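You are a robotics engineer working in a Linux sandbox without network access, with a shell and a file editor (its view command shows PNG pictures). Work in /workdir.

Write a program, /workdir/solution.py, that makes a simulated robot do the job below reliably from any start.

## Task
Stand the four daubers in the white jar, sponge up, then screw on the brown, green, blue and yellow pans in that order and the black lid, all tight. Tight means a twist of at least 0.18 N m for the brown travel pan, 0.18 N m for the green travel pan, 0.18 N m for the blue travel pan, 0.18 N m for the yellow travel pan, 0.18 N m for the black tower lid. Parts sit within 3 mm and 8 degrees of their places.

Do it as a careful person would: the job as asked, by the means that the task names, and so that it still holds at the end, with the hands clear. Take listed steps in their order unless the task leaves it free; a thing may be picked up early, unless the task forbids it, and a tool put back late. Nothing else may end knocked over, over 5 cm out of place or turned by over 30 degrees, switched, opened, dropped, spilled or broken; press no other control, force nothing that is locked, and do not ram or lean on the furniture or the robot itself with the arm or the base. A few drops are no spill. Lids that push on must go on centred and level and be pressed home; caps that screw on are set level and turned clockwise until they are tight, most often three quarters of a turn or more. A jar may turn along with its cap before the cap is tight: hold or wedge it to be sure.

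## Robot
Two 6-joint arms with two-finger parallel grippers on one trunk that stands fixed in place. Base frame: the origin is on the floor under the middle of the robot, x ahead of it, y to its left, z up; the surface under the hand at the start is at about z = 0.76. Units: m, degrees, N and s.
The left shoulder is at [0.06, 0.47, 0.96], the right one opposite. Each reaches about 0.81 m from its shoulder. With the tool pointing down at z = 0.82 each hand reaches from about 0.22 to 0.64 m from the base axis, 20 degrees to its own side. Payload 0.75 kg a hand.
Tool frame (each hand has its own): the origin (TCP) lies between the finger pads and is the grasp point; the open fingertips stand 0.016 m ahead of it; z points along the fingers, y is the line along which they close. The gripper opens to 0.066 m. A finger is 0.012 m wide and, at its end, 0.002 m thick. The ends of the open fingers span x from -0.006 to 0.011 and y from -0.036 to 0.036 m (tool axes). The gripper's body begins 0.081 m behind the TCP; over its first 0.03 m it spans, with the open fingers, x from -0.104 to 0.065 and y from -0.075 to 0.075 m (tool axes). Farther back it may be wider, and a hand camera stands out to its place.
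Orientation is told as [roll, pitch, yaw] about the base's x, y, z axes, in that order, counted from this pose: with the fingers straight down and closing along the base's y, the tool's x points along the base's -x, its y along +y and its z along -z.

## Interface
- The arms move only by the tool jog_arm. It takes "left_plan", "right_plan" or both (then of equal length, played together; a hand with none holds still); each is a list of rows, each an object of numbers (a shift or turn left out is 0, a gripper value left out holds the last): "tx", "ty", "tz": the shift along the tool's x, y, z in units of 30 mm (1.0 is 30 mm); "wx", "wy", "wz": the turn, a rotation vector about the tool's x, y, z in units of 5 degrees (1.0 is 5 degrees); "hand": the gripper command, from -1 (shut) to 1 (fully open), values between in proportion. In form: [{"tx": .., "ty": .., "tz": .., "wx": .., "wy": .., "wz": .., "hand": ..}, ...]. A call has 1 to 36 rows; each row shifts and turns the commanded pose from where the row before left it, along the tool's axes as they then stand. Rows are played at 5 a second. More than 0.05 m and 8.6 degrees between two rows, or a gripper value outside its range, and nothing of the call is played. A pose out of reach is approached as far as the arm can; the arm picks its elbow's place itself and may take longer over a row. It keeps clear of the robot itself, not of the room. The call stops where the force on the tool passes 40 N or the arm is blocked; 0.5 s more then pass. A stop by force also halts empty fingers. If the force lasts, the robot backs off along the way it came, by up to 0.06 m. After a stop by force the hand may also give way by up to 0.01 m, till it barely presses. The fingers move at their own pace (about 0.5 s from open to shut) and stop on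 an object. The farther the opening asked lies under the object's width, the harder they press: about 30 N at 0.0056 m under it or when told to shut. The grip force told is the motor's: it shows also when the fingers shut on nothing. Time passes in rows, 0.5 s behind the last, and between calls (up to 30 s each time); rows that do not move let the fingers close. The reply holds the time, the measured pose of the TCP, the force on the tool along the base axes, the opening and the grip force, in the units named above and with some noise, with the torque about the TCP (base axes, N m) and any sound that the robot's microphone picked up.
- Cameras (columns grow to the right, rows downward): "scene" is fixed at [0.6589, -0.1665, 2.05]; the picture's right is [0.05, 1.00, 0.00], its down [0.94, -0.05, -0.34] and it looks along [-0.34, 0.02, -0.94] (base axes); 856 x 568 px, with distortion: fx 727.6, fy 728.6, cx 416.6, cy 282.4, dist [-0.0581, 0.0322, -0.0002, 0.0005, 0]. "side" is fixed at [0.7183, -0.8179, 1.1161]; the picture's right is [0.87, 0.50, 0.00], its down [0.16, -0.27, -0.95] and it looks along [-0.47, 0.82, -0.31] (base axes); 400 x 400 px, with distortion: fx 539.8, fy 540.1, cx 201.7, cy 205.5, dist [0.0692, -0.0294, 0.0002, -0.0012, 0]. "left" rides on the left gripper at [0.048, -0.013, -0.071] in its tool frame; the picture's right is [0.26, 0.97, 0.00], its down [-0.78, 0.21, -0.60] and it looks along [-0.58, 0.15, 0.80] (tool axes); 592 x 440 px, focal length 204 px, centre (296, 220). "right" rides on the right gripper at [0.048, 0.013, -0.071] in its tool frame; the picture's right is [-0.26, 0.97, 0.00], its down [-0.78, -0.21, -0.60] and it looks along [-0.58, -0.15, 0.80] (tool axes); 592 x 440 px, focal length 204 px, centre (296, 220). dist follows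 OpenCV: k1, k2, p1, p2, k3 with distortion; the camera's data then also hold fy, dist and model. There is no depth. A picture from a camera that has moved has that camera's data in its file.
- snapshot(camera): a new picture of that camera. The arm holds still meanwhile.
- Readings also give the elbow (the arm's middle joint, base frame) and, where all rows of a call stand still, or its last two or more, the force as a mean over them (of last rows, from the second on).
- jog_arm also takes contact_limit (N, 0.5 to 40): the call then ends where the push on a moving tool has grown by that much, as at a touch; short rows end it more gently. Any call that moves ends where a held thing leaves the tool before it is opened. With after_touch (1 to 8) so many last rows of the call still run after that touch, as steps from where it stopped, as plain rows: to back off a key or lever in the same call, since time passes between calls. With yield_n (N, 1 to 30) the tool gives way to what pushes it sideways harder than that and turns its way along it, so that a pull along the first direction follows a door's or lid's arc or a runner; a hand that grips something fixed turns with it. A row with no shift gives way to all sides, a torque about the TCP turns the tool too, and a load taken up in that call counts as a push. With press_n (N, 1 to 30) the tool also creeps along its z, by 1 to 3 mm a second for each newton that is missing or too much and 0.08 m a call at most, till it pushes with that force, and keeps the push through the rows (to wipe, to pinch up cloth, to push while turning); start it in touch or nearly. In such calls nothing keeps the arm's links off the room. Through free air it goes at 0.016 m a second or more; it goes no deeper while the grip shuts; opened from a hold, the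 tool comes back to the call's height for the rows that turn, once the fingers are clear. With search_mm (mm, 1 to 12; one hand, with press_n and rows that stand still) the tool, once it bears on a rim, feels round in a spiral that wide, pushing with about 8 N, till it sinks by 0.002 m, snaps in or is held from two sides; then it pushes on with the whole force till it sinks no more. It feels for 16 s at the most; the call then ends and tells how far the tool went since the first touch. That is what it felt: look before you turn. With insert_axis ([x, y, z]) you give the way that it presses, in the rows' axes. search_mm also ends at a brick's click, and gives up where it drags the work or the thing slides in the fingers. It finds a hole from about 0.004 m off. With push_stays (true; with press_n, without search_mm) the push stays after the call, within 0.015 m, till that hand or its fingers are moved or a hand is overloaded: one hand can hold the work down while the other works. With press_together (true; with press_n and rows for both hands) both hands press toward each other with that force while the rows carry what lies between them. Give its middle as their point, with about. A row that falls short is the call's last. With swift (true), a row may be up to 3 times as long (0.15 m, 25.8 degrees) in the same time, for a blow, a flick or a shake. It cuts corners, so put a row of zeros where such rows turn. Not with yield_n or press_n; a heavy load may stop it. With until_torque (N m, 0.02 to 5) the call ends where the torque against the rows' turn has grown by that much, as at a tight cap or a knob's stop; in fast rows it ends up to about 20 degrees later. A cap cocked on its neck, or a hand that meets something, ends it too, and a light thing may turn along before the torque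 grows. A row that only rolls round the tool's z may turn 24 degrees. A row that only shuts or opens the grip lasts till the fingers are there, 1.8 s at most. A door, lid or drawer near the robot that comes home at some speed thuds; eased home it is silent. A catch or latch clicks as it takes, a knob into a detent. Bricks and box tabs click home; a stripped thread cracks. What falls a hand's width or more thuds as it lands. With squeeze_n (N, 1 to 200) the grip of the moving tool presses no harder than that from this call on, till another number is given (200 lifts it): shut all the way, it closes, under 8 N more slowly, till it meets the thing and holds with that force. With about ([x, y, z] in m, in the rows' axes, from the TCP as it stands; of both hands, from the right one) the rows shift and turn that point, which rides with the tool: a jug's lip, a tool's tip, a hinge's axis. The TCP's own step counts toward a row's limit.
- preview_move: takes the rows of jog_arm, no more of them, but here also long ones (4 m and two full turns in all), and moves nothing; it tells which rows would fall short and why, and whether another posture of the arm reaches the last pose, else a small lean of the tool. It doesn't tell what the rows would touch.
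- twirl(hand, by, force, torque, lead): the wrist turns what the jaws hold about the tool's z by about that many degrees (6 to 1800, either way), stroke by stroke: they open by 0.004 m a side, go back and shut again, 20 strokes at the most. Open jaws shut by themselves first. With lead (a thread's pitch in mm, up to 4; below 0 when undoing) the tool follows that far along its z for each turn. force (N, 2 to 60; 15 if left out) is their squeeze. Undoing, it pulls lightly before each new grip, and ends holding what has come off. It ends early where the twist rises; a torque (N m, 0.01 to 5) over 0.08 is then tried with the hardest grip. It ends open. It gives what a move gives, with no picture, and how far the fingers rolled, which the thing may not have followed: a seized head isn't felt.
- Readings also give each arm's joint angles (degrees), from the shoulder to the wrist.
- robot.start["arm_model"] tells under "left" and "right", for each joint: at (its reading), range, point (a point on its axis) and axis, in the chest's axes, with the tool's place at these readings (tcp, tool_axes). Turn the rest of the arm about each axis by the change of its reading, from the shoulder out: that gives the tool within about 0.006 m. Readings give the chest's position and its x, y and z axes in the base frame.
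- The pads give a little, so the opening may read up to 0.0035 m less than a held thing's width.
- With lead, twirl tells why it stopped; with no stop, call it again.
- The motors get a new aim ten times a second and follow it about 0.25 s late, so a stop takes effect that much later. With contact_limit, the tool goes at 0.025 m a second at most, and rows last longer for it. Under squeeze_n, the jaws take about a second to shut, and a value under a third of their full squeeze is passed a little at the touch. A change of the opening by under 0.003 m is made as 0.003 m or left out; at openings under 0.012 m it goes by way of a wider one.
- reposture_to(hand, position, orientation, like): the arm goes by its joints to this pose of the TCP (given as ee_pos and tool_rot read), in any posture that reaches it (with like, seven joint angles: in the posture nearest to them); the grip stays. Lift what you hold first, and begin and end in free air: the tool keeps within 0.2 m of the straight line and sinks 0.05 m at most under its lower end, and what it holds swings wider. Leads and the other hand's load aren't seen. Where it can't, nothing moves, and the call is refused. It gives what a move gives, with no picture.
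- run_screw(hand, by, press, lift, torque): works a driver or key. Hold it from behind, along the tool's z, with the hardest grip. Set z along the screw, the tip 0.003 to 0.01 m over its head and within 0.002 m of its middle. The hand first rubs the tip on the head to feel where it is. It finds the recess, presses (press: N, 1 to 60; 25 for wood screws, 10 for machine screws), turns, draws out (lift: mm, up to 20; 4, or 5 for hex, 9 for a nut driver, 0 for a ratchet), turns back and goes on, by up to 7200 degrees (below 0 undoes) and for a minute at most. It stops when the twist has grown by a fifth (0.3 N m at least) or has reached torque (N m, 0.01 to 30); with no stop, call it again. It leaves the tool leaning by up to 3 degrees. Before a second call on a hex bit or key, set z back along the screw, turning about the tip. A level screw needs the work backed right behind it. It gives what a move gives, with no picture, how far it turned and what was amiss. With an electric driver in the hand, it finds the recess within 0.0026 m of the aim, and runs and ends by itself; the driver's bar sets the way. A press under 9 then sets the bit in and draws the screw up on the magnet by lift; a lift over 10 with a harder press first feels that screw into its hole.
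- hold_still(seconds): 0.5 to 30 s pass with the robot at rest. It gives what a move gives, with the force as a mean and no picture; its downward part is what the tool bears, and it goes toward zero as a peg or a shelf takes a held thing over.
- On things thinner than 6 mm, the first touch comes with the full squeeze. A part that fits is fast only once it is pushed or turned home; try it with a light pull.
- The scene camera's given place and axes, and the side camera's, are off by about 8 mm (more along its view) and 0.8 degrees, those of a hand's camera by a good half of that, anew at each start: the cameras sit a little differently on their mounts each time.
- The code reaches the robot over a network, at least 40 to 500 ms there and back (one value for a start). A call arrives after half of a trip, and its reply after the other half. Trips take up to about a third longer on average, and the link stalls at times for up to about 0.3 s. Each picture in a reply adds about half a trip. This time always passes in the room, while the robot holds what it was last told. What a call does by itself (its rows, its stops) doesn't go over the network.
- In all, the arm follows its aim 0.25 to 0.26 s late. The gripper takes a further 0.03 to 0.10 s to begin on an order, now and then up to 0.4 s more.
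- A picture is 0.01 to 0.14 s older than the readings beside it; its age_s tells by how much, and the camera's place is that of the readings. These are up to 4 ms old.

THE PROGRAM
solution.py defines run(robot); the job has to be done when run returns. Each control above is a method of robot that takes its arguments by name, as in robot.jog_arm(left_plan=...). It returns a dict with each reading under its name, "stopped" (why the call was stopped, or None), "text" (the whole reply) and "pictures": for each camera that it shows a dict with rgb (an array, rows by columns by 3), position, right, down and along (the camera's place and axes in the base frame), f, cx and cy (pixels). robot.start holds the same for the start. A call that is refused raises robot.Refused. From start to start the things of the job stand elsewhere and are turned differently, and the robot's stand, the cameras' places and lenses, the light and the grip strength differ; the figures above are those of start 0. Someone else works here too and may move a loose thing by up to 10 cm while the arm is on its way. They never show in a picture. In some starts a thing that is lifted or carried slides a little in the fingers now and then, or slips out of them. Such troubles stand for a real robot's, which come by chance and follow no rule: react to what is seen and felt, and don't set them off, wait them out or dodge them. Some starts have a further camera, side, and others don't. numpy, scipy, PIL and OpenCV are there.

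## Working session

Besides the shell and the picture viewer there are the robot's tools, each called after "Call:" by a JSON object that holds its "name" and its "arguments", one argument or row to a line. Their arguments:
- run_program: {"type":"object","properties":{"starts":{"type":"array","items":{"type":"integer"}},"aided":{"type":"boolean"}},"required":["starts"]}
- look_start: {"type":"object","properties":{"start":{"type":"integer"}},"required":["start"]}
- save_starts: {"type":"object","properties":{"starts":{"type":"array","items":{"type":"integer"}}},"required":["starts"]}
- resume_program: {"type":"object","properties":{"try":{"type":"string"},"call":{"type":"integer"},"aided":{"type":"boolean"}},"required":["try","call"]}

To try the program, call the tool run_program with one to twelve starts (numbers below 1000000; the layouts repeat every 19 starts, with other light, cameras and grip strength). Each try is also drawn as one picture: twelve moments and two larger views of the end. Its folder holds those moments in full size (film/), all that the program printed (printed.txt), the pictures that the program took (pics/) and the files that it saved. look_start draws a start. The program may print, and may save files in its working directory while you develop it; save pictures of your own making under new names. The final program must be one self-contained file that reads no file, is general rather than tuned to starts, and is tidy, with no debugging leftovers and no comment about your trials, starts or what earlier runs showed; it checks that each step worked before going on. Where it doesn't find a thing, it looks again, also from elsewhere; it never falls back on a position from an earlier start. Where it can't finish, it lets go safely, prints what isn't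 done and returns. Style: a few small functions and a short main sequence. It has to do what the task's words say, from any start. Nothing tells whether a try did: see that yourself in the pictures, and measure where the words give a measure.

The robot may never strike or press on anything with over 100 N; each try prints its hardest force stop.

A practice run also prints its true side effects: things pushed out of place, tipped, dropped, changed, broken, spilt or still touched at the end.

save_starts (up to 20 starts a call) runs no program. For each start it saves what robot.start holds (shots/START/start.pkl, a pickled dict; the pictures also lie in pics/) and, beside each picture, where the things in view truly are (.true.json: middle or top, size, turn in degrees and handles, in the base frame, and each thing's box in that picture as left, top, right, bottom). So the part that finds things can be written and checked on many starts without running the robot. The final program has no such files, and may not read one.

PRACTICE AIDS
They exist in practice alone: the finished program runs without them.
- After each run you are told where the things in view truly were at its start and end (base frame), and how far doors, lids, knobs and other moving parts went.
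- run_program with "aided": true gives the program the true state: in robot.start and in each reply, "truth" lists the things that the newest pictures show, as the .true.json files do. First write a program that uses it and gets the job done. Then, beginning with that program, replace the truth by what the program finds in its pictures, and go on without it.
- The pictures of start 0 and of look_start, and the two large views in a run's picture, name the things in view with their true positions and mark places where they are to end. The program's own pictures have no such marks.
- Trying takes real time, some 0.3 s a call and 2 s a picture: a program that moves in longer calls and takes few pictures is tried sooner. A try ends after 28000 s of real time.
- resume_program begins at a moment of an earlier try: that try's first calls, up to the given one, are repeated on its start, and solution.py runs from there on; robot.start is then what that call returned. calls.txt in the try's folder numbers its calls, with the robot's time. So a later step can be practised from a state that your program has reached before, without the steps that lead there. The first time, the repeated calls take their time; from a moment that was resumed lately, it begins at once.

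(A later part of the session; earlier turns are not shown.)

```bash
cd /workdir/dev; cat p2_arm.py; diff p2_arm.py p2_arm_trim.bak
```

```text
from p1_geom import *
import copy, itertools

# ---------------------------------------------------------------- the arms

JOINTS = [0, 1, 3, 4, 5, 6]
LIMITS = np.radians([[-165, -95, 22, -165, 14, -171], [165, 66, 165, 165, 120, 171]])
FRICTION = np.radians([0.25, 0.65, 0.42, 0.15, 0.15, 0.2])
TIP = np.array([0, 0, 0.02])
MOUNTS = {"left": frame(turn([-0.5437, -0.4185, 1.2641]), [0.04829, -0.01288, -0.07107]),
          "right": frame(turn([-0.4483, -0.5821, 1.7592]), [0.04805, 0.0129, -0.07119])}
FINGER = np.array([[13.2, 11.8, -8], [8.8, 0, 16], [-1.6, 0, 16], [-16.1, 3.9, -25]]) / 1000


class Chain:
    """Forward and inverse kinematics of one arm, in the base frame."""

    def __init__(self, model, chest):
        self.at = np.radians(model["at"])[JOINTS]
        self.points = np.array(model["point"])[JOINTS] + chest
        self.axes = unit(np.array(model["axis"])[JOINTS])
        axes = Rotation.from_matrix(np.array(model["tool_axes"]).T).as_matrix()
        self.tool = frame(axes, np.array(model["tcp"]) + chest)
        upper, fore, self.hand = np.linalg.norm(np.diff([*self.points[[1, 2, 4]], self.tool[:3, 3]], axis=0), axis=1)
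        self.reach = upper + fore

    def forward(self, angles):
        """The tool's pose, and how it turns and shifts with each joint."""
        pose, axes, points = np.eye(4), [], []
        turns = turn(self.axes * (angles - self.at)[:, None])
        for axis, point, rotation in zip(self.axes, self.points, turns):
            axes.append(pose[:3, :3] @ axis)
            points.append(carry(pose, point))
            pose = pose @ frame(rotation, point - rotation @ point)
        pose = pose @ self.tool
        return pose, np.c_[axes, np.cross(axes, pose[:3, 3] - np.array(points))].T

    def solve(self, goal, angles):
        """Joint angles near the given ones for this tool pose, or None."""
        for _ in range(40):
            pose, jacobian = self.forward(angles)
            miss = np.r_[turn_of(goal[:3, :3] @ pose[:3, :3].T), goal[:3, 3] - pose[:3, 3]]
            if norm(miss) < 1e-6:
                return angles
            step = np.linalg.solve(jacobian.T @ jacobian + 1e-6 * np.eye(6), jacobian.T @ miss)
            angles = angles + step * min(1, 0.4 / np.abs(step).max())
        return None


def read_pose(reply, side):
    rotation = Rotation.from_euler("xyz", reply[side + "_tool_rot"], degrees=True).as_matrix()
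    return frame(rotation @ DOWNWARD, reply[side + "_ee_pos"])


def rows_between(a, b):
    """The row from one pose to the next; halved where it would be too long."""
    step = inverse(a) @ b
    values = np.r_[step[:3, 3] / 0.03, np.degrees(turn_of(step[:3, :3])) / 5]
    if max(norm(values[:3]), norm(values[3:])) > 1.65:
        middle = nudged(a, change_between(a, b) / 2)
        return rows_between(a, middle) + rows_between(middle, b)
    return [dict(zip(("tx", "ty", "tz", "wx", "wy", "wz"), values.tolist()))]


def change_between(a, b):
    return np.r_[turn_of(b[:3, :3] @ a[:3, :3].T), b[:3, 3] - a[:3, 3]]


def eased(rows):
    """Shares of a way that takes so many rows at full pace, starting and ending gently."""
    count = int(np.ceil(rows)) + 2
    pace = np.minimum(1, np.minimum((np.arange(count) + 1) / 2, (count - np.arange(count)) ** 2 / 9))
    return np.cumsum(pace) / pace.sum()


def finger_outlines(side, opening):
    """The edges of both fingers as the hand's camera sees them, in the tool's frame."""
    sign = 1 if side == "right" else -1
    return [(FINGER + [0, opening / 2, 0]) * [1, s * sign, 1] for s in (1, -1)]


def fit_mount(views, side, opening):
    """The camera's pose in the tool's frame, from the open fingers' edges in a few pictures; or None."""
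    view = copy.copy(views[0])
    grey = cv2.GaussianBlur(np.max([v.rgb.mean(2) for v in views], 0), (0, 0), 0.9)
    edges = [(a + (b - a) * share, (b - a) * np.sign(a[1])) for outline in finger_outlines(side, opening)
             for a, b in zip(outline, outline[1:]) for share in np.linspace(0.15, 0.85, 12)]
    points, along = np.array(edges).transpose(1, 0, 2)
    view.pose = mount = MOUNTS[side]
    normals = unit(view.project(points + along * 1e-3) - view.project(points))[:, ::-1] * [-1, 1]
    shifts = np.array(list(itertools.product(np.arange(-0.016, 0.0161, 0.001), repeat=3)))
    pixels, image = view.project(points - shifts[:, None]), np.log(cv2.GaussianBlur(grey, (0, 0), 1.2) + 8)
    steps = view.sample(pixels + 3 * normals, image) - view.sample(pixels - 3 * normals, image)
    change = np.r_[0, 0, 0, shifts[np.clip(steps, -0.3, 0.6).mean(1).argmax()]]

    def seen(x):
        view.pose = nudged(mount, x)
        return view.project(points)

    for reach in (5, 3.5, 3):
        offsets = np.linspace(-reach, reach, 33)
        values = view.sample(seen(change)[:, None] + offsets[:, None] * normals[:, None], grey)
        slope = np.maximum(np.gradient(values, axis=1), 1e-3) ** 3
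        found = seen(change) + (slope @ offsets / slope.sum(1))[:, None] * normals
        clear = values[:, -1] > 1.5 * values[:, 0] + 8
        fit = least_squares(lambda x: np.r_[((seen(x) - found) * normals).sum(1) * clear / 0.6,
                                            x / np.repeat([0.005, 0.005], 3)], change, loss="soft_l1", x_scale=0.001)
        change = fit.x
    good = clear & (np.abs(fit.fun[:-6]) < 1)
    return nudged(mount, change) if good.reshape(6, -1).mean(1).min() > 0.4 else None


class Trouble(Exception):
    """A step did not work out."""


class Arm:
    """One arm, steered in the board's frame. Each look at the grid improves its calibration."""

    def __init__(self, robot, side):
        self.robot, self.side, self.sign = robot, side, 1 if side == "left" else -1
        self.chain = Chain(robot.start["arm_model"][side], np.array(robot.start["chest position"]))
        self.base, self.mount = upright(-UP * BOARD_TOP), MOUNTS[side]
        self.errors, self.looks, self.rest = np.zeros(12), [], np.zeros(6)
        self.slack = np.zeros(6)
        self.load, self.release = None, 0.066
        self.read(robot.start)

    def read(self, reply):
        self.reply, self.told = reply, read_pose(reply, self.side)
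        angles = np.radians(reply[self.side + "_joint angles"])[JOINTS]
        solved = self.chain.solve(self.told, angles)
        self.angles = angles if solved is None else solved
        self.opening = reply[self.side + "_gripper_width"]

    def model(self, angles, errors):
        """The tool's true pose for these joint readings."""
        return nudged(np.eye(4), errors[6:]) @ self.base @ self.chain.forward(angles + errors[:6])[0]

    @property
    def pose(self):
        return nudged(self.model(self.angles, self.errors), self.rest)

    def solve(self, goal, near):
        """The joint readings at which the tool truly has this pose, or None."""
        placed = nudged(np.eye(4), self.errors[6:]) @ self.base
        angles = self.chain.solve(inverse(placed) @ nudged(goal, -self.rest), near + self.errors[:6])
        return None if angles is None else angles - self.errors[:6]

    @property
    def shoulder(self):
        return carry(self.base, self.chain.points[1])

    def spare_reach(self, goal):
        return self.chain.reach - norm(carry(goal, -UP * self.chain.hand) - self.shoulder)

    def posture(self, goal):
        """Joint readings for this pose with the wrist bent downward and each joint well in its range, or None."""
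        if self.spare_reach(goal) < 0:
            return None
        way = goal[:3, 3] - self.shoulder
        angles = self.solve(goal, np.r_[-self.sign * np.arctan2(way[1], way[0]), np.radians([20, 70, 0, 70, 0])])
        if angles is None:
            return None
        if angles[4] < 0:
            angles = angles * [1, 1, 1, 1, -1, 1] + [0, 0, 0, np.pi, 0, np.pi]
        angles = (angles + np.pi) % (2 * np.pi) - np.pi
        return angles if ((angles > LIMITS[0]) & (angles < LIMITS[1])).all() else None

    def route(self, goal, stride=0.035, swing=7.0):
        """Joint readings along the straight way to the goal."""
        start = self.pose
        bend = norm(change_between(start, goal)[:3])
        end = self.solve(goal, self.angles) if bend < 0.1 else self.posture(goal)
        if end is None:
            raise Trouble("a pose is out of reach")
        shift, sweep = goal[:3, 3] - start[:3, 3], np.abs(end - self.angles)[3:].max()
        way = [self.angles]
        for share in eased(max(norm(shift) / stride, np.degrees(max(bend, sweep)) / swing)):
            angles = self.angles + share * (end - self.angles)
            rotation = turn(self.rest[:3]) @ self.model(angles, self.errors)[:3, :3]
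            way.append(self.solve(frame(rotation, start[:3, 3] + share * shift), angles))
            if way[-1] is None:
                raise Trouble("a way is out of reach")
        return way

    def jog(self, rows, **options):
        """Play rows; gives the reason of a stop, or None."""
        for i in range(0, len(rows), 36):
            try:
                self.read(self.robot.jog_arm(**{self.side + "_plan": rows[i:i + 36]}, **options))
            except self.robot.Refused as refusal:
                raise Trouble(str(refusal))
            if self.reply["stopped"]:
                self.slack = np.zeros(6)
                return self.reply["stopped"]
        return None

    def play(self, aims):
        poses = [self.chain.forward(aim)[0] for aim in aims]
        stopped = self.jog([row for a, b in zip(poses, poses[1:]) for row in rows_between(a, b)])
        if stopped:
            raise Trouble(stopped)

    def follow(self, way):
        """Lead the joints along this way; each joint's aim runs ahead of it by its friction."""
        aims = [way[0] + self.slack]
        for a, b in zip(way, way[1:]):
            moving = (np.abs(b - a) > 2e-4) | (np.abs(way[-1] - a) > 5e-4) & (np.sign(b - a) == np.sign(way[-1] - a))
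            self.slack = np.where(moving, np.sign(b - a) * FRICTION, self.slack)
            aims.append(b + self.slack)
        self.play(aims)

    def correct(self, goal):
        """Make a small step: each joint backs off and slides in again from the side it came from."""
        step, side = self.solve(goal, self.angles) - self.angles, np.where(self.slack < 0, -1, 1)
        back = np.minimum(step * side, 0) * side - side * (2 * FRICTION + 0.003)
        self.play([self.angles + back + share * (step - back) if share is not None else self.angles for share in (None, 0, 0, 0.6, 0.9, 1)])

    def miss(self, goal):
        """The way, in the tool's axes, from the fingertips to where the goal has them."""
        return carry(inverse(self.pose) @ goal, TIP) - TIP

    def move(self, goal, within=0.012, stride=0.035):
        """Go straight to the goal, and correct till the fingertips are that near (along the tool, or 1.3 mm)."""
        trace = []  #dbg
        self.follow(self.route(goal, stride))
        for attempt in range(6):
            miss, bend = self.miss(goal), norm(change_between(self.pose, goal)[:3])
            trace.append(np.round(miss * 1000, 1))  #dbg
            if norm(miss[:2]) < within and abs(miss[2]) < max(within, 0.0013) and bend < max(0.02, 5 * within):
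                break
            if norm(miss) < 0.005 and bend < 0.03:
                self.correct(goal)
            elif attempt < 2:
                self.follow(self.route(goal, stride))
            else:
                raise Trouble("the %s arm is held up" % self.side)
        if within < 0.003: say("   move", within * 1000, *trace, "%.1f" % np.degrees(bend))  #dbg

    def grip(self, opening, **options):
        self.jog([{"hand": float(np.clip(opening / 0.033 - 1, -1, 1))}, {}, {}], **options)

    def snapshot(self):
        view = View(self.robot.snapshot(camera=self.side)["pictures"][self.side])
        crept = view.told @ inverse(MOUNTS[self.side])
        if norm((crept - self.told)[:3, 3]) > 0.0004:
            solved = self.chain.solve(crept, self.angles)
            self.angles, self.told = (self.angles if solved is None else solved), crept
        self.place_view(view)
        return view

    def place_view(self, view):
        """Give the view its expected pose, and mask the fingers in it."""
        hidden, view.pose = np.zeros(view.free.shape, np.uint8), self.mount
        for outline in finger_outlines(self.side, self.opening):
            outer, tip, heel, inner = view.project(outline)
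            corners = [tip + 12 * (outer - tip), tip, heel, heel + 5 * (inner - heel)]
            corners.append([corners[0][0], corners[3][1]])
            cv2.fillPoly(hidden, [np.round(corners).astype(np.int32)], 1)
        view.free, view.pose = cv2.dilate(hidden, np.ones((7, 7))) == 0, self.pose @ self.mount

    def look(self):
        """A picture with its camera's pose corrected by the grid, where that is in view."""
        view = self.snapshot()
        expected = view.pose
        if fit_grid(view, 0.005) and norm((view.pose - expected)[:3, 3]) < 0.008:
            self.learn(view)
        else:
            view.pose = expected
            say("   (no grid)")  #dbg
        self.robot.note(pose=view.pose, tool=self.pose, mount=self.mount, opening=self.opening, side=self.side)  #dbg
        say("   look", self.robot.pics, (view.pose - expected)[:3, 3] * 1000)  #dbg
        return view

    def learn(self, view):
        seen = view.pose @ inverse(self.mount)
        self.looks = [(angles, pose) for angles, pose in self.looks if norm(angles - self.angles) > 0.06][-24:]
        self.looks.append((self.angles, seen))
        scale = np.repeat([0.002, 0.0005], 3)
        doubt = np.r_[[0.01] * 3, [0.05] * 3, 0.005, 0.005, 0.02, [0.02] * 3]

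        def misses(x):
            return np.array([change_between(self.model(angles, x), pose) / scale for angles, pose in self.looks])

        weight = 1 / np.sqrt(1 + (misses(self.errors) ** 2).mean(1, keepdims=True) / 9 * (len(self.looks) > 4))
        self.errors, _ = gauss_newton(lambda x: np.r_[(weight * misses(x)).ravel(), x / doubt], self.errors, 2)
        self.rest = change_between(self.model(self.angles, self.errors), seen)
8d7
< FRICTION = np.radians([0.25, 0.65, 0.42, 0.15, 0.15, 0.2])
125c124
<         self.slack = np.zeros(6)
---
>         self.slack, self.band = np.zeros(6), np.radians([0.24, 0.55, 0.42, 0.1, 0.1, 0.28])
199,204d197
<     def play(self, aims):
<         poses = [self.chain.forward(aim)[0] for aim in aims]
<         stopped = self.jog([row for a, b in zip(poses, poses[1:]) for row in rows_between(a, b)])
<         if stopped:
<             raise Trouble(stopped)
< 
207c200
<         aims = [way[0] + self.slack]
---
>         before, slack, aims = self.slack, self.slack, [way[0] + self.slack]
210,218c203,212
<             self.slack = np.where(moving, np.sign(b - a) * FRICTION, self.slack)
<             aims.append(b + self.slack)
<         self.play(aims)
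< 
<     def correct(self, goal):
<         """Make a small step: each joint backs off and slides in again from the side it came from."""
<         step, side = self.solve(goal, self.angles) - self.angles, np.where(self.slack < 0, -1, 1)
<         back = np.minimum(step * side, 0) * side - side * (2 * FRICTION + 0.003)
<         self.play([self.angles + back + share * (step - back) if share is not None else self.angles for share in (None, 0, 0, 0.6, 0.9, 1)])
---
>             slack = np.where(moving, np.sign(b - a) * self.band, slack)
>             aims.append(b + slack)
>         poses = [self.chain.forward(aim)[0] for aim in aims]
>         stopped = self.jog([row for a, b in zip(poses, poses[1:]) for row in rows_between(a, b)])
>         if stopped:
>             raise Trouble(stopped)
>         short = (way[-1] - self.angles) * np.sign(slack)
>         turned_back = (slack * before < 0) & (np.abs(way[-1] - way[0]).max() < 0.1)
>         self.band = np.clip(self.band + turned_back * 0.3 * np.clip(short, -0.005, 0.005), 0.001, 0.016)
>         self.slack = np.sign(slack) * self.band
223a218,224
>     def trim(self, miss):
>         """Shift the fingertips sideways by the wrist alone, which sticks less than the large joints."""
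>         pose, jacobian = self.chain.forward(self.angles)
>         shifts = pose[:3, :3].T @ (jacobian[3:] + np.cross(jacobian[:3].T, pose[:3, :3] @ TIP).T)
>         step = np.linalg.solve(shifts[:2, 3:5], miss[:2])
>         self.follow([self.angles, self.angles + np.r_[0, 0, 0, np.clip(step, -0.02, 0.02), 0]])
> 
227,228c228
<         self.follow(self.route(goal, stride))
<         for attempt in range(6):
---
>         for attempt in range(8):
231c231,232
<             if norm(miss[:2]) < within and abs(miss[2]) < max(within, 0.0013) and bend < max(0.02, 5 * within):
---
>             deep_enough = abs(miss[2]) < max(within, 0.0013) and bend < max(0.02, 5 * within)
>             if attempt and deep_enough and norm(miss[:2]) < within:
233,237c234
<             if norm(miss) < 0.005 and bend < 0.03:
<                 self.correct(goal)
<             elif attempt < 2:
<                 self.follow(self.route(goal, stride))
<             else:
---
>             if attempt > 2 and norm(miss) > max(within, 0.006):
239c236,240
<         if within < 0.003: say("   move", within * 1000, *trace, "%.1f" % np.degrees(bend))  #dbg
---
>             if attempt and deep_enough and norm(miss) < 0.003:
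>                 self.trim(miss)
>             else:
>                 self.follow(self.route(self.pose @ upright(miss) if bend < 0.012 else goal, stride))
>         if within < 0.003: say("   move", within * 1000, *trace[1:], "%.1f" % np.degrees(bend))  #dbg
```

```bash
cd /workdir/dev; cat p3_parts.py p4_find.py
```

```text
from p2_arm import *
import collections

# ---------------------------------------------------------------- the parts
# Each is a turned shape with its foot at the origin: corners of its profile (radius and height in mm), and for
# each face between two corners how strongly it stands out from the board in the part's own tone.

PAN = [(0, 0, 0), (26.5, 0, 0), (27.1, 2.3, 1), (27.1, 12.4, 0), (27, 13.5, 0), (24.2, 13.5, 0), (24.2, 18.55, 0),
       (22.05, 18.55, 1), (0, 18.55, 0)]
PROFILES = {
    "jar": [(0, 0, 1), (27.05, 1.2, 1), (27.05, 28.7, 1), (24.2, 28.7, 1), (24.2, 34, 1), (22.2, 34, 0.6),
            (22.2, 4.8, -1), (0, 4.8, 0)],
    "lid": [(0, 0, -1), (26.9, 0.1, -1), (26.9, 12.3, -1), (25.6, 13.7, -1), (0, 13.7, 0)],
    "dauber": [(0, 0, -1), (7, 0.5, -1), (7, 18.9, 1), (7.25, 18.9, 1), (7.25, 24.2, 1), (4.6, 28, 1), (0, 28, 0)],
    "brown": PAN, "green": PAN, "blue": PAN, "yellow": PAN}
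TONES = {"jar": [1, 0, 0], "lid": [0.2, 0.6, 0.2], "dauber": [0, 1, 0], "brown": [1, -0.5, -0.5],
         "green": [-0.4, 1, -0.6], "blue": [-0.8, 0, 0.8], "yellow": [0.5, 0.5, -1]}

# How far a fit may turn (about x, y, z) and shift a part from the pose that it starts with.
RESTING = np.array([0.005, 0.005, 0.1, 0.02, 0.02, 0.0002])
HELD = np.array([0.03, 0.03, 0.03, 0.003, 0.003, 0.0005])
FREE = np.array([0.1, 0.1, 0.1, 0.02, 0.02, 0.005])


def profile(kind):
    return np.array(PROFILES[kind], float) * [0.001, 0.001, 1]


def height(kind):
    return profile(kind)[:, 1].max()


def radius(kind):
    return profile(kind)[:, 0].max()


class Part(collections.namedtuple("Part", "kind pose level")):
    """A loose part, or the tower by its top part, whose foot is then level above the jar's."""

    @property
    def foot(self):
        return carry(self.pose, -UP * self.level)

    @property
    def top(self):
        return carry(self.pose, UP * height(self.kind))

    @property
    def tilt(self):
        return np.degrees(np.arccos(min(self.pose[2, 2], 1)))

    def at(self, pose):
        return self._replace(pose=pose)


def first_face(kind, eye, rays):
    """Distance along each ray (in the part's frame) to the first face it meets, and that face's level; else 0."""
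    corners = profile(kind)
    (r0, z0, level), (r1, z1, _) = corners[:-1].T, corners[1:].T
    z1 = np.where(z1 == z0, z1 + 1e-6, z1)
    slope, rays = (r1 - r0) / (z1 - z0), rays[..., None, :]
    start, rate = r0 + slope * (eye[2] - z0), slope * rays[..., 2]
    a, b = (rays[..., :2] ** 2).sum(-1) - rate ** 2, rays[..., :2] @ eye[:2] - start * rate
    square = b ** 2 - a * (eye[:2] @ eye[:2] - start ** 2)
    hits = (-b + np.array([1, -1]).reshape((2,) + (1,) * b.ndim) * np.sqrt(np.maximum(square, 0))) / a
    share = (eye[2] + hits * rays[..., 2] - z0) / (z1 - z0)
    hits = np.where((square > 0) & (share >= 0) & (share <= 1), hits, np.inf).min(0)
    return hits.min(-1), np.where(np.isfinite(hits.min(-1)), level[hits.argmin(-1)], 0)


def outline(kind, view, pose):
    """Points of the part (in its frame) that show as an edge, and there the way in the picture to the higher tone."""
    corners, eye = profile(kind), carry(inverse(pose), view.pose[:3, 3])
    angles = np.linspace(0, 2 * np.pi, 72 if kind != "dauber" else 28, endpoint=False)
    around = np.stack([np.cos(angles), np.sin(angles), 0 * angles], 1)
    points = [r * around + z * UP for r, z, _ in corners[1:-1]]
    along = [np.cross(UP, around)] * len(points)
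    for (r0, z0, _), (r1, z1, _) in zip(corners, corners[1:]):
        if r0 == r1 and z1 - z0 > 0.004 and norm(eye[:2]) > r0:
            heights = np.arange(z0 + 0.001, z1, 0.002)[:, None]
            for angle in np.arctan2(eye[1], eye[0]) + np.array([1, -1]) * np.arccos(r0 / norm(eye[:2])):
                points.append(r0 * np.array([np.cos(angle), np.sin(angle), 0]) + heights * UP)
                along.append(UP + 0 * heights)
    points, along = np.vstack(points), np.vstack(along)
    pixels = view.project(carry(pose, points))
    normals = unit(view.project(carry(pose, points + along * 1e-4)) - pixels)[:, ::-1] * [1, -1]
    rays = view.rays(pixels + np.array([0.1, -0.1, 1.5, -1.5])[:, None, None] * normals)
    _, levels = first_face(kind, eye, rays @ (pose[:3, :3].T @ view.pose[:3, :3]).T)
    step, wide = levels[0] - levels[1], levels[2] - levels[3]
    distance, _ = first_face(kind, eye, points - eye)
    keep = (np.abs(step) > 0.3) & (step * wide > 0) & (distance > 0.995)
    return points[keep], (normals * np.sign(step)[:, None])[keep]


def tone(view, kind):
    return cv2.GaussianBlur(view.rgb @ np.float32(TONES[kind]), (0, 0), 0.7)


def fit_part(kind, view, pose, doubt, reaches=(6, 4, 2.5, 2)):
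    """Fit the part's tilt and place to its edges. Gives the pose and the share of its edges that were found."""
    image, change = tone(view, kind), np.zeros(6)
    for reach in reaches:
        points, normals = outline(kind, view, nudged(pose, change))
        pixels = view.project(carry(nudged(pose, change), points))
        shown = view.shows(pixels)
        if shown.sum() < 12:
            return pose, 0.0
        points, normals = points[shown], normals[shown]
        found, slope = find_edges(view, image, pixels[shown], normals, reach)

        def misses(x):
            return ((view.project(carry(nudged(pose, x), points)) - found) * normals).sum(1)

        clear = np.minimum(1, slope / 3)
        for width in (reach / 2, reach / 4):
            weight = clear / np.sqrt(1 + (misses(change) / width) ** 2)
            change, _ = gauss_newton(lambda x: np.r_[weight * misses(x), x / doubt], change, 1)
    return nudged(pose, change), float(np.mean(clear * (np.abs(misses(change)) < 0.8)))


def divider_angle(view, jar, level=0.0256):
    """The turn, in degrees about the jar's axis, of the bright cross that divides it, and how clearly it shows."""
    angles = np.radians(np.arange(0, 360, 1.0))
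    spokes = np.stack([np.cos(angles), np.sin(angles), 0 * angles], 1)[:, None]
    points = spokes * np.linspace(0.005, 0.019, 12)[:, None] + level * UP
    beside = np.cross(UP, spokes) * 0.0022
    on, one, other = view.sample(view.project(carry(jar, [points, points + beside, points - beside])), tone(view, "jar"))
    ridge = np.clip(np.log((on + 10) / (np.maximum(one, other) + 10)), -0.2, 0.5).reshape(4, 90, -1).mean((0, 2))
    return float(ridge.argmax()), float(ridge.max())
from p3_parts import *

# ---------------------------------------------------------------- finding the parts
# Colours are told against the board's grey: log brightness, log red over green and log blue over green.

COLOURS = {"jar": (0.3, 0.045, -0.045), "dauber": (0.43, 0.08, -0.14), "lid": (-0.8, 0.045, 0.01),
           "brown": (-0.3, 0.34, -0.33), "green": (-0.32, -0.38, -0.68), "blue": (0.05, -0.44, 0.34),
           "yellow": (-0.08, 0.22, -1.1), "body": (-0.9, 0.04, 0.02)}
SPREADS = {"jar": (0.15, 0.05, 0.05), "dauber": (0.25, 0.05, 0.05), "lid": (0.25, 0.08, 0.08),
           "body": (0.25, 0.1, 0.1)}
RINGS = {"jar": (21.5, 25.5, 31, 37), "dauber": (0, 5.5, 9.5, 13), "lid": (0, 25, 31, 38)}
AREA, CELL = np.array([0.21, 0.38]), 0.0015


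def at_height(spots, level):
    return np.concatenate([spots, np.full(spots.shape[:-1] + (1,), level)], -1)


def likeness(view, kind):
    """For each pixel, from 0 to 1, how much it has the part's colour."""
    pixels = view.project(at_height(lattice(np.arange(-0.1, 0.1, 0.007), np.arange(-0.25, 0.25, 0.007)), 0))
    board = view.sample(pixels[view.shows(pixels)] if view.shows(pixels).sum() > 20 else pixels)
    grey = np.median(board[board.mean(1) >= np.percentile(board.mean(1), 35)], 0)
    ratio = np.log((cv2.GaussianBlur(view.rgb, (0, 0), 0.8).clip(0) + 8) / (grey + 8))
    colour = np.stack([ratio.mean(2), ratio[..., 0] - ratio[..., 1], ratio[..., 2] - ratio[..., 1]], 2)
    off = (colour - COLOURS[kind]) / SPREADS.get(kind, (0.35, 0.1, 0.13))
    return np.float32(np.exp(-(off ** 2).sum(2) / 2) * view.free)


def spot_tops(view, kind, level, count):
    """The likeliest places of the part's top at this height, each with a score."""
    xs, ys = (np.arange(-half, half, CELL) for half in AREA)
    spots = at_height(lattice(xs, ys), level).reshape(len(xs), len(ys), 3)
    pixels = view.project(spots)
    image = view.sample(pixels, likeness(view, kind)) * np.float32(view.shows(pixels))
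    out = np.hypot(*np.mgrid[-26:27, -26:27]) * CELL * 1000
    a, b, c, d = RINGS.get(kind, (0, 20, 25, 32))
    inner, outer = (out >= a) & (out <= b), (out >= c) & (out <= d)
    score = cv2.filter2D(image, -1, np.float32(inner / inner.sum() - outer / outer.sum()))
    peaks = (score == cv2.dilate(score, np.ones((int(b / 1.5) * 2 + 1,) * 2))) & (score > 0.15)
    return sorted(zip(score[peaks], spots[peaks]), key=lambda peak: -peak[0])[:count]


def beyond_board(place):
    return place[:2] - np.clip(place[:2], -BOARD_HALF, BOARD_HALF)


def ground(place):
    return -BOARD_THICK if beyond_board(place).any() else 0.0


def lying(azimuth):
    return yaw(azimuth) @ turn([0, np.pi / 2, 0])


def lying_azimuth(view, sponge):
    """The way in which a lying dauber with this sponge points, going by its dark body."""
    body = at_height(lattice(np.linspace(-0.021, -0.007, 8), np.linspace(-0.005, 0.005, 5)), 0)
    points = np.array([sponge + body @ yaw(azimuth).T for azimuth in range(0, 360, 5)])
    return 5 * view.sample(view.project(points), likeness(view, "body")).sum(1).argmax()


def resting_poses(kind, view, top, level):
    """The ways in which the part, so high on a tower, can rest with its top on the line of sight to this point."""
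    pixel, reach = view.project(top), 0.0235 if kind == "dauber" else height(kind)

    def under(rotation, foot):
        on_top = view.on_plane(pixel, foot + rotation[2, 2] * (level + reach))
        return frame(rotation, on_top - rotation[:, 2] * reach)

    place = under(np.eye(3), 0)[:3, 3]
    gaps = np.abs(place[:2]) - BOARD_HALF
    gap, outward = gaps.max(), np.eye(3)[gaps.argmax()] * np.sign(place[gaps.argmax()])
    poses = [under(np.eye(3), foot) for foot, fits in ((0, gap < 0.006), (-BOARD_THICK, gap > radius(kind) - 0.007))
             if fits]
    if kind == "dauber":
        foot = ground(place) + radius(kind)
        poses.append(under(lying(lying_azimuth(view, view.on_plane(pixel, foot))), foot))
    elif -0.006 < gap < 0.035:
        tilt = np.arctan2(BOARD_THICK, radius(kind) + max(gap - 0.18 * (level + reach), 0))
        poses.append(under(turn(np.cross(UP, outward) * tilt), radius(kind) * np.sin(tilt) - BOARD_THICK))
    return poses


def lettered(view, lid):
    """Whether the lid's white lettering shows on it."""
    spots = lattice(*[np.arange(-0.024, 0.024, 0.001)] * 2)
    out = np.hypot(*spots.T)
    grey = view.sample(view.project(carry(lid, at_height(spots, height("lid"))))).mean(1)
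    return np.percentile(grey[out < 0.016], 92) > 1.3 * np.percentile(grey[(out > 0.02) & (out < 0.024)], 85)


def find_parts(kind, view, level=0.0):
    """The parts of this kind that rest in the view, likeliest first."""
    found = []
    for score, top in spot_tops(view, kind, height(kind) + level, 8):
        fits = [fit_part(kind, view, pose, RESTING, (5, 3, 2)) for pose in resting_poses(kind, view, top, level)]
        pose, quality = max(fits, key=lambda fit: fit[1])
        sure = score * quality > (0.12 if kind in ("jar", "lid") else 0.25) and quality > 0.4
        if sure and (kind != "lid" or lettered(view, pose)):
            found.append((score * quality, Part(kind, pose, level)))
    return [part for _, part in sorted(found, key=lambda f: -f[0])]
```

```bash
cd /workdir/dev; cat p5_plan.py p6_handle.py; cat dbg.py logrobot.py show.py; cat ../solution.py
```

```text
from p4_find import *

# ---------------------------------------------------------------- grips and ways that keep clear of things

ROLL_AXIS = 0.003
HOVER = 0.055
# For each kind: the height on its axis at which it is gripped, and the opening with which the fingers come.
GRIPS = {"jar": (0.014, 0.066), "dauber": (0.018, 0.026), "cap": (0.0095, 0.066)}
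Grip = collections.namedtuple("Grip", "along opening lean")


def box(low, high, step=0.012):
    sides = [np.linspace(a, b, int((b - a) / step) + 2) for a, b in zip(low, high)]
    return np.stack(np.meshgrid(*sides), -1).reshape(-1, 3)


HAND_BODY = np.vstack([
    box([-0.022, -0.075, -0.1], [0.028, 0.075, -0.07]), box([0.04, -0.026, -0.087], [0.065, 0.026, -0.062]),
    box([-0.022, -0.025, -0.2], [0.028, 0.025, -0.1], 0.025),
    box([-0.021, -0.021, -0.023], [0.021, 0.021, 0]) @ turn([0, np.radians(25), 0]).T + [-0.0825, 0, -0.105]])
FINGER_BODY = np.array([(x, y, z) for z, back, front, thick in (
    (16, -4, 10, 3), (10, -6, 11, 5), (4, -8, 12, 8), (-8, -11, 14, 13), (-25, -17, 18, 18), (-45, -20, 25, 25))
    for x in np.linspace(back, front, 4) for y in (0, thick)]) / 1000
# The robot keeps this box round its hand off the platform that carries the arms.
HAND_GUARD, PLATFORM_FRONT, PLATFORM_TOP = box([-0.043, -0.075, -0.13], [0.047, 0.075, -0.05], 0.1), 0.159, 0.85


def pointing(place, azimuth, lean=0.0):
    """The tool's pose with its fingers down and then leaned toward the azimuth."""
    return frame(yaw(azimuth) @ turn([0, -np.radians(lean), 0]) @ DOWNWARD, place)


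def raised(pose, rise):
    return upright(UP * rise) @ pose


def grip_pose(pose, grip, azimuth):
    """Where the tool is when it holds a part that has this pose."""
    return pose @ pointing(UP * grip.along, azimuth, grip.lean) @ upright([-ROLL_AXIS, 0, -0.012])


def fingers(opening):
    one = FINGER_BODY + [0, opening / 2, 0]
    return np.vstack([one, one * [1, -1, 1]])


def shell(part):
    """Points round the foot and the top of a part."""
    ring = np.array([yaw(degrees)[:, 0] for degrees in range(0, 360, 30)]) * radius(part.kind)
    return carry(part.pose, np.vstack([ring - UP * part.level, ring + UP * height(part.kind)]))


def gap_to(points, parts):
    """The least distance from these points to the parts, each taken as upright columns."""
    gap = 1.0
    for part in parts:
        top = shell(part)[:, 2].max()
        for middle in np.linspace(part.foot, part.top, 1 if part.tilt < 3 else 3):
            aside = np.hypot(*(points - middle)[:, :2].T) - radius(part.kind)
            gap = min(gap, np.maximum(aside, points[:, 2] - top).min())
    return gap


def clearance(arm, tool, opening, parts):
    """How far the hand stays from the parts, the board and the robot's platform."""
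    body = carry(tool, HAND_BODY)
    guard = carry(inverse(arm.base) @ tool, HAND_GUARD)
    off_platform = np.maximum(guard[:, 0] - PLATFORM_FRONT, guard[:, 2] - PLATFORM_TOP).min()
    off_board = np.maximum(body[:, 2], (np.abs(body[:, :2]) - BOARD_HALF).max(1)).min()
    return min(gap_to(np.vstack([body, carry(tool, fingers(opening))]), parts), off_platform, off_board,
               body[:, 2].min() + BOARD_THICK)


def best_azimuth(arm, part, grip, others):
    """The best way round to have this grip on the part, within reach and clear of the others; or None."""
    ranked = []
    for azimuth in range(0, 360, 180 if part.tilt > 45 else 15):
        tool = grip_pose(part.pose, grip, azimuth)
        gap = clearance(arm, tool, grip.opening, others) if arm.spare_reach(tool) > 0 else 0
        if gap > 0.003:
            tips_and_sight = carry(tool, [[0, grip.opening / 2, 0], [0, -grip.opening / 2, 0], [-0.06, 0, 0]])
            outside = sum(norm(beyond_board(point)) for point in tips_and_sight)
            backward = tool[:2, 0] @ unit((tool[:3, 3] - arm.shoulder)[:2])
            ranked.append((3 * backward + 100 * outside - 1000 * min(gap, 0.012), azimuth, tool))
    for _, azimuth, tool in sorted(ranked, key=lambda r: r[0]):
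        if all(arm.posture(raised(tool, rise)) is not None for rise in (0, HOVER + 0.015)):
            return azimuth
    return None


def grip_for(part, lean=0.0):
    along, opening = GRIPS.get(part.kind, GRIPS["cap"])
    return Grip(0.012 if part.tilt > 45 else along, opening, lean)


def travel(arm, goal, parts, within=0.012):
    """Take the hand and its load to the goal, as low as keeps them clear of the parts."""
    points = [HAND_BODY, fingers(arm.opening)] + ([shell(arm.load)] if arm.load else [])
    points, start = np.vstack(points), arm.pose
    for level in np.arange(0, 0.3, 0.01):
        first, last = (raised(pose, max(level - pose[2, 3], 0)) for pose in (start, goal))
        turns = [arm.model(angles, arm.errors)[:3, :3] for angles in
                 np.linspace(arm.angles, reachable(arm, last), int(norm((last - first)[:3, 3]) / 0.015) + 8)]
        swept = np.vstack([carry(frame(rotation, place), points) for rotation, place in
                           zip(turns, np.linspace(first[:3, 3], last[:3, 3], len(turns)))])
        if min(gap_to(swept, parts), swept[:, 2].min()) > 0.012:
            break
    if first[2, 3] > start[2, 3]:
        arm.move(first, 0.005)
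    if last[2, 3] > goal[2, 3]:
        arm.move(last)
    arm.move(goal, within)


def reachable(arm, goal):
    angles = arm.posture(goal)
    if angles is None:
        raise Trouble("a pose is out of the %s arm's reach" % arm.side)
    return angles
from p5_plan import *

# ---------------------------------------------------------------- getting ready, and looking over the table

CAPS = ["brown", "green", "blue", "yellow", "lid"]
FIRST_LEVEL, TIER = 0.0288, 0.0135


class Job:
    """The arms, what is done so far, and where the parts were last seen."""

    def __init__(self, robot):
        self.robot, self.left, self.right = robot, Arm(robot, "left"), Arm(robot, "right")
        self.scene_pose, self.tower, self.loose = None, None, []
        self.daubers_in, self.caps_on = 0, 0

    def others(self, part=None):
        return [other for other in self.loose + [self.tower] if other is not None and other is not part]

    def replace(self, old, new):
        if old is self.tower:
            self.tower = new
        else:
            self.loose = [part for part in self.loose if part is not old] + ([new] if new else [])
        return new


def cap_level(index):
    return FIRST_LEVEL + index * TIER


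def park(arm, parts):
    """Take the arm out of the scene camera's view."""
    goal = arm.base @ pointing([0.24, arm.sign * 0.44, 1.03], 0)
    if norm((goal - arm.pose)[:3, 3]) > 0.05:
        if arm.pose[2, 3] < 0.12:
            arm.move(raised(arm.pose, min(0.03, 0.12 - arm.pose[2, 3])))
        travel(arm, goal, parts, 0.03)


def scene_view(job):
    for arm in (job.right, job.left):
        park(arm, job.others())
    view = View(job.robot.snapshot(camera="scene")["pictures"]["scene"])
    if job.scene_pose is not None:
        view.pose = job.scene_pose
    return view


def calibrate(arm):
    """Find the hand camera's mount and the arm's errors from looks at the board."""
    taken = []
    for x, y, z, azimuth in [(-0.06, 0.17, 0.15, 30), (-0.03, 0.19, 0.12, 75), (-0.05, 0.2, 0.12, 10),
                             (-0.06, 0.12, 0.13, 50), (0, 0.21, 0.17, 100), (-0.07, 0.16, 0.19, 0)]:
        goal = pointing([x, arm.sign * y, z], -arm.sign * azimuth)
        if arm.posture(goal) is None:
            continue
        arm.move(goal)
        taken.append((arm.snapshot(), arm.angles))
        mount = fit_mount([view for view, _ in taken], arm.side, arm.opening) if len(taken) > 2 else None
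        if mount is None:
            continue
        arm.mount, now = mount, arm.angles
        for view, arm.angles in taken:
            arm.place_view(view)
            if fit_board(view):
                arm.learn(view)
        arm.angles = now
        say("calibrated", arm.side, len(taken), len(arm.looks), (mount - MOUNTS[arm.side])[:3, 3] * 1000, np.degrees(arm.errors[:9]), arm.errors[9:] * 1000)  #dbg
        if len(arm.looks) > 1:
            return
    raise Trouble("the %s hand's camera could not be calibrated" % arm.side)


def get_ready(job):
    view = scene_view(job)
    board = find_board(view)
    if board is None:
        raise Trouble("the board was not found")
    for arm in (job.left, job.right):
        if len(arm.looks) < 2:
            arm.base = inverse(board)
            calibrate(arm)
            park(arm, [])
    job.scene_pose = view.pose


def sweep(job):
    """Views of the board and its surroundings from the hands."""
    for arm in (job.right, job.left):
        for y in (0.28, 0.14, 0.0):
            goal = pointing([-0.02, arm.sign * y, 0.2], 0)
            if arm.posture(goal) is not None:
                travel(arm, goal, job.others())
                yield arm.look()
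        park(arm, job.others())


def survey(job):
    """Find the tower and the loose parts; where the scene camera misses one, look from the hands as well."""
    top, level = (CAPS[job.caps_on - 1], cap_level(job.caps_on - 1)) if job.caps_on else ("jar", 0.0)
    wanted = {top: 1, "dauber": 4 - job.daubers_in, **{kind: 1 for kind in CAPS[job.caps_on:]}}
    found = []
    for view in itertools.chain([scene_view(job)], sweep(job)):
        for kind in wanted:
            for part in find_parts(kind, view, level if kind == top else 0.0) if wanted[kind] else ():
                if wanted[kind] and all(norm((part.top - other.top)[:2]) > max(radius(other.kind), 0.012) for other in found):
                    found.append(part)
                    wanted[kind] -= 1
        if not wanted[top]:
            job.tower = next(part for part in found if part.kind == top)
            job.loose = [part for part in found if part is not job.tower]
        if not any(wanted.values()):
            break
    say("survey", *["%s%s%s" % (p.kind[:3], (p.foot[:2] * 1000).round().astype(int), "t%d" % p.tilt if p.tilt > 3 else "") for p in found], {k: n for k, n in wanted.items() if n})  #dbg
    for arm in (job.right, job.left):
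        park(arm, job.others())
    if wanted[top]:
        raise Trouble("the jar was not found")


# ---------------------------------------------------------------- taking parts and putting them down

def seen_again(view, part):
    """The part as this view shows it, near where it was."""
    found = sorted(find_parts(part.kind, view, part.level), key=lambda other: norm((other.top - part.top)[:2]))
    if not found or norm((found[0].top - part.top)[:2]) > 0.025:
        raise Trouble("the %s is not where it was" % part.kind)
    say("   seen", part.kind, sh(found[0].pose), "moved", (found[0].pose - part.pose)[:3, 3] * 1000)  #dbg
    return found[0]


def check_load(arm, view):
    """Measure anew how the part sits in the fingers."""
    expected = arm.pose @ arm.load.pose
    for drop in (0, 0.003, 0.006):
        pose, quality = fit_part(arm.load.kind, view, raised(expected, -drop), HELD, (8, 5, 3, 2))
        say("   load", sh(inverse(arm.pose) @ pose), "was", sh(arm.load.pose), "q %.2f" % quality)  #dbg
        if quality > 0.5:
            arm.load = arm.load.at(inverse(arm.pose) @ pose)
            return
    raise Trouble("the %s does not sit in the fingers as it should" % arm.load.kind)


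def holds(arm, kind):
    return abs(arm.opening - 2 * radius(kind) + 0.0015) < 0.003


def take(job, arm, part, grip, azimuth):
    """Look at the part from above the grip and lift it. Where it lies otherwise than thought, only note that."""
    if abs(arm.opening - grip.opening) > 0.003:
        arm.grip(grip.opening)
    travel(arm, raised(grip_pose(part.pose, grip, azimuth), HOVER), job.others())
    seen = job.replace(part, seen_again(arm.look(), part))
    if norm((seen.pose - part.pose)[:3, 3]) > 0.007 or seen.pose[:3, 2] @ part.pose[:3, 2] < 0.995:
        return seen
    tool = grip_pose(seen.pose, grip, azimuth)
    arm.move(raised(tool, height(seen.kind) + 0.006 - grip.along + 0.006), 0.0012)
    arm.move(raised(tool, 0.006), 0.005, 0.012)
    arm.move(tool, 0.001, 0.012)
    arm.grip(0, squeeze_n=15 if seen.kind == "dauber" else 200)
    say("   grip", arm.opening, arm.reply[arm.side + "_gripper_force"])  #dbg
    if not holds(arm, seen.kind):
        raise Trouble("the fingers missed the %s" % seen.kind)
    in_hand = inverse(arm.pose) @ seen.pose
    in_hand[1, 3] -= carry(in_hand, UP * grip.along)[1]
    arm.load, arm.release = seen.at(in_hand), grip.opening
    job.replace(seen, None)
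    arm.move(raised(arm.pose, 0.02), 0.008, 0.012)
    return seen


def tool_for(arm, pose, like):
    """The tool's pose, turned as little as may be from the given one, at which its load has this pose."""
    axis = like[:3, :3] @ arm.load.pose[:3, 2]
    rotation = turn(np.cross(axis, pose[:3, 2])) @ like[:3, :3]
    return frame(rotation, pose[:3, 3] - rotation @ arm.load.pose[:3, 3])


def let_go(arm):
    arm.grip(arm.release, squeeze_n=200)
    arm.load = None
    arm.move(raised(arm.pose, 0.03), 0.008, 0.012)


def put_down(job, arm, goal, like):
    """Set the load down with the goal's pose, the tool being about as given."""
    travel(arm, raised(like, 0.035), job.others())
    check_load(arm, arm.look())
    tool = tool_for(arm, goal.pose, like)
    arm.move(raised(tool, 0.006), 0.005, 0.012)
    arm.move(raised(tool, -0.0005), 0.002, 0.012)
    let_go(arm)


def free_spots(job, part, room, fits):
    """Places on the board with that much room round them for which the test holds, the roomiest first."""
    spots = at_height(lattice(np.arange(-0.075, 0.076, 0.015), np.arange(-0.225, 0.226, 0.015)), 0)
    gaps = np.array([gap_to(spot[None], job.others(part)) for spot in spots]) - radius(part.kind)
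    costs = np.array([fits(spot) for spot in spots]) - 2 * np.minimum(gaps, 0.045)
    return [spots[i] for i in np.argsort(costs) if gaps[i] > room and np.isfinite(costs[i])]


def builder_cost(job, spot):
    """How awkward a spot is for the right hand to work at from straight above."""
    away, ahead = norm((spot - job.right.shoulder)[:2]), carry(inverse(job.right.base), spot)[0]
    return np.inf if away > 0.57 or ahead < 0.27 else max(away - 0.53, 0) + max(0.31 - ahead, 0)


def upright_grip(job, part):
    """The azimuth at which the right hand can take the part along its axis, or None."""
    return None if part.tilt > 45 else best_azimuth(job.right, part, grip_for(part), job.others(part))


def plan_move(job, part, spots):
    """An arm, a grip, its azimuth, and the part's and the tool's pose at one of the spots."""
    others = job.others(part)
    for lean in (45, -45, 90, -90) if part.tilt > 45 else (0, 12, 24, 36):
        grip = grip_for(part, lean)
        rests = [lying(azimuth) for azimuth in range(0, 360, 45)] if abs(lean) == 90 else [np.eye(3)]
        for arm in (job.right, job.left):
            azimuth = best_azimuth(arm, part, grip, others)
            for spot, rest in itertools.product(spots, rests) if azimuth is not None else ():
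                goal = part.at(frame(rest, spot + UP * (radius(part.kind) if abs(lean) == 90 else part.level)))
                there = best_azimuth(arm, goal, grip, others)
                if there is not None and can_go_on(job, goal, others):
                    return arm, grip, azimuth, goal, grip_pose(goal.pose, grip, there)
    raise Trouble("there is no way to move the %s" % part.kind)


def can_go_on(job, part, others):
    leans = (45, -45) if part.tilt > 45 else (0,)
    return any(best_azimuth(job.right, part, grip_for(part, lean), others) is not None for lean in leans)


def move_part(job, part, spots):
    """Bring the part to one of the spots, upright if that can be done; gives it as it is then."""
    arm, grip, azimuth, goal, tool = plan_move(job, part, spots)
    say("move", part.kind, arm.side, grip, azimuth, "to", goal.foot * 1000)  #dbg
    park(job.left if arm is job.right else job.right, job.others())
    on_tower = part is job.tower
    seen = take(job, arm, part, grip, azimuth)
    if not arm.load:
        return seen
    put_down(job, arm, goal, tool)
    if on_tower:
        job.tower = goal
    else:
        job.loose.append(goal)
    return goal


def fetch(job, kind):
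    """Get a part of this kind into the right hand, held along its axis."""
    parts = [part for part in job.loose if part.kind == kind]
    if not parts:
        raise Trouble("no loose %s was found" % kind)
    part = min(parts, key=lambda part: (upright_grip(job, part) is None, norm(part.foot - job.tower.foot)))
    for _ in range(8):
        azimuth = upright_grip(job, part)
        if azimuth is None:
            here = part.foot
            part = move_part(job, part, free_spots(
                job, part, 0.02, lambda spot: builder_cost(job, spot) + 0.3 * norm(spot - here)))
        else:
            park(job.left, job.others())
            part = take(job, job.right, part, grip_for(part), azimuth)
            if job.right.load:
                return
    raise Trouble("the %s could not be taken" % kind)
import numpy as np
np.set_printoptions(suppress=True,linewidth=220,precision=1)
def say(*a): print(*a,flush=True)
def sh(p): return '%s tilt %s'%(p[:3,3]*1e3,np.degrees(p[:2,2]))
import pickle,numpy as np
class Log:
    def __init__(s,robot):
        s.robot=robot; s.start=robot.start; s.Refused=robot.Refused; s.n=0; s.pics=0; s.truth=robot.start.get('truth')
        s.f=open('log.pkl','wb'); s.put('start',{},robot.start)
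    def put(s,name,kw,r):
        pickle.dump((name,kw,r),s.f); s.f.flush()
    def note(s,**kw): s.put('note',kw,None)
    def __getattr__(s,name):
        def call(**kw):
            r=getattr(s.robot,name)(**kw); s.n+=1; s.put(name,kw,r)
            if name=='snapshot': s.pics+=1; s.truth=r.get('truth')
            for l in r.get('text','').split('\n'):
                if 'sound' in l or 'hear' in l: print('   SOUND',s.n,l)
            return r
        return call
def readlog(path):
    f=open(path+'/log.pkl','rb'); out=[]
    while True:
        try: out.append(pickle.load(f))
        except EOFError: return out
"""show.py run idx[:zoom] ... : pictures of a run by look number, flipped upright"""
import sys; from p6_handle import *; from logrobot import readlog; from util import *
def looks(run):
    L=readlog('/workdir/runs/'+run); out={}; n=0
    for name,kw,r in L:
        if name=='snapshot':
            n+=1; v=View(r['pictures'][kw['camera']]); v.truth=r.get('truth'); v.cam=kw['camera']; out[n]=v
        if name=='note' and 'mount' in kw:
            a=Arm.__new__(Arm); a.side=kw['side']; a.mount=kw['mount']; a.opening=kw['opening']
            class X(Arm): pose=kw['tool']
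            a.__class__=X; a.place_view(v); v.pose=kw['pose']; v.tool=kw['tool']; v.opening=kw['opening']; v.mount=kw['mount']
    return out
def crop(v,c,half,size=480,marks=()):
    m=v.project(c); s=half*v.f/norm(v.pose[:3,3]-c); k=size/2/s
    M=np.array([[k,0,size/2-k*m[0]],[0,k,size/2-k*m[1]]])
    im=np.clip(cv2.warpAffine(v.rgb,M,(size,size),flags=cv2.INTER_CUBIC)*1.3,0,255).astype(np.uint8)
    for P in marks:
        for p in v.project(P)@M[:,:2].T+M[:,2]: cv2.circle(im,tuple(np.round(p).astype(int)),1,(255,0,0),-1)
    return im
if __name__=='__main__':
    V=looks(sys.argv[1]); ims=[]
    for a in sys.argv[2:]:
        n,*z=a.split(':'); v=V[int(n)]
        im=crop(v,carry(v.tool,[0,0,float(z[1]) if len(z)>1 else .03]),float(z[0])) if z else cv2.resize(np.clip(v.rgb*1.2,0,255).astype('u1'),(480,480))
        cv2.putText(im,a,(3,14),0,.5,(255,255,0)); ims.append(im)
    save('/tmp/a.png',montage(ims,min(3,len(ims))))
import sys,pickle; sys.path.insert(0,'/workdir/dev')
from p6_handle import *
from logrobot import Log
def run(robot):
    a=Arm(Log(robot),'right')
    for x,y,az in ((.38,-.1,50),(.45,-.07,0),(.3,-.25,90),(.33,0,60),(.48,-.25,20)):
        a.move(pointing([x,y,.15],az)); print('at',x,y)
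        for z,w in ((.12,.0006),(.11,.0006),(.103,.0006),(.096,.0006)): a.move(pointing([x+.002,y+.002,z],az),w,.012)
```

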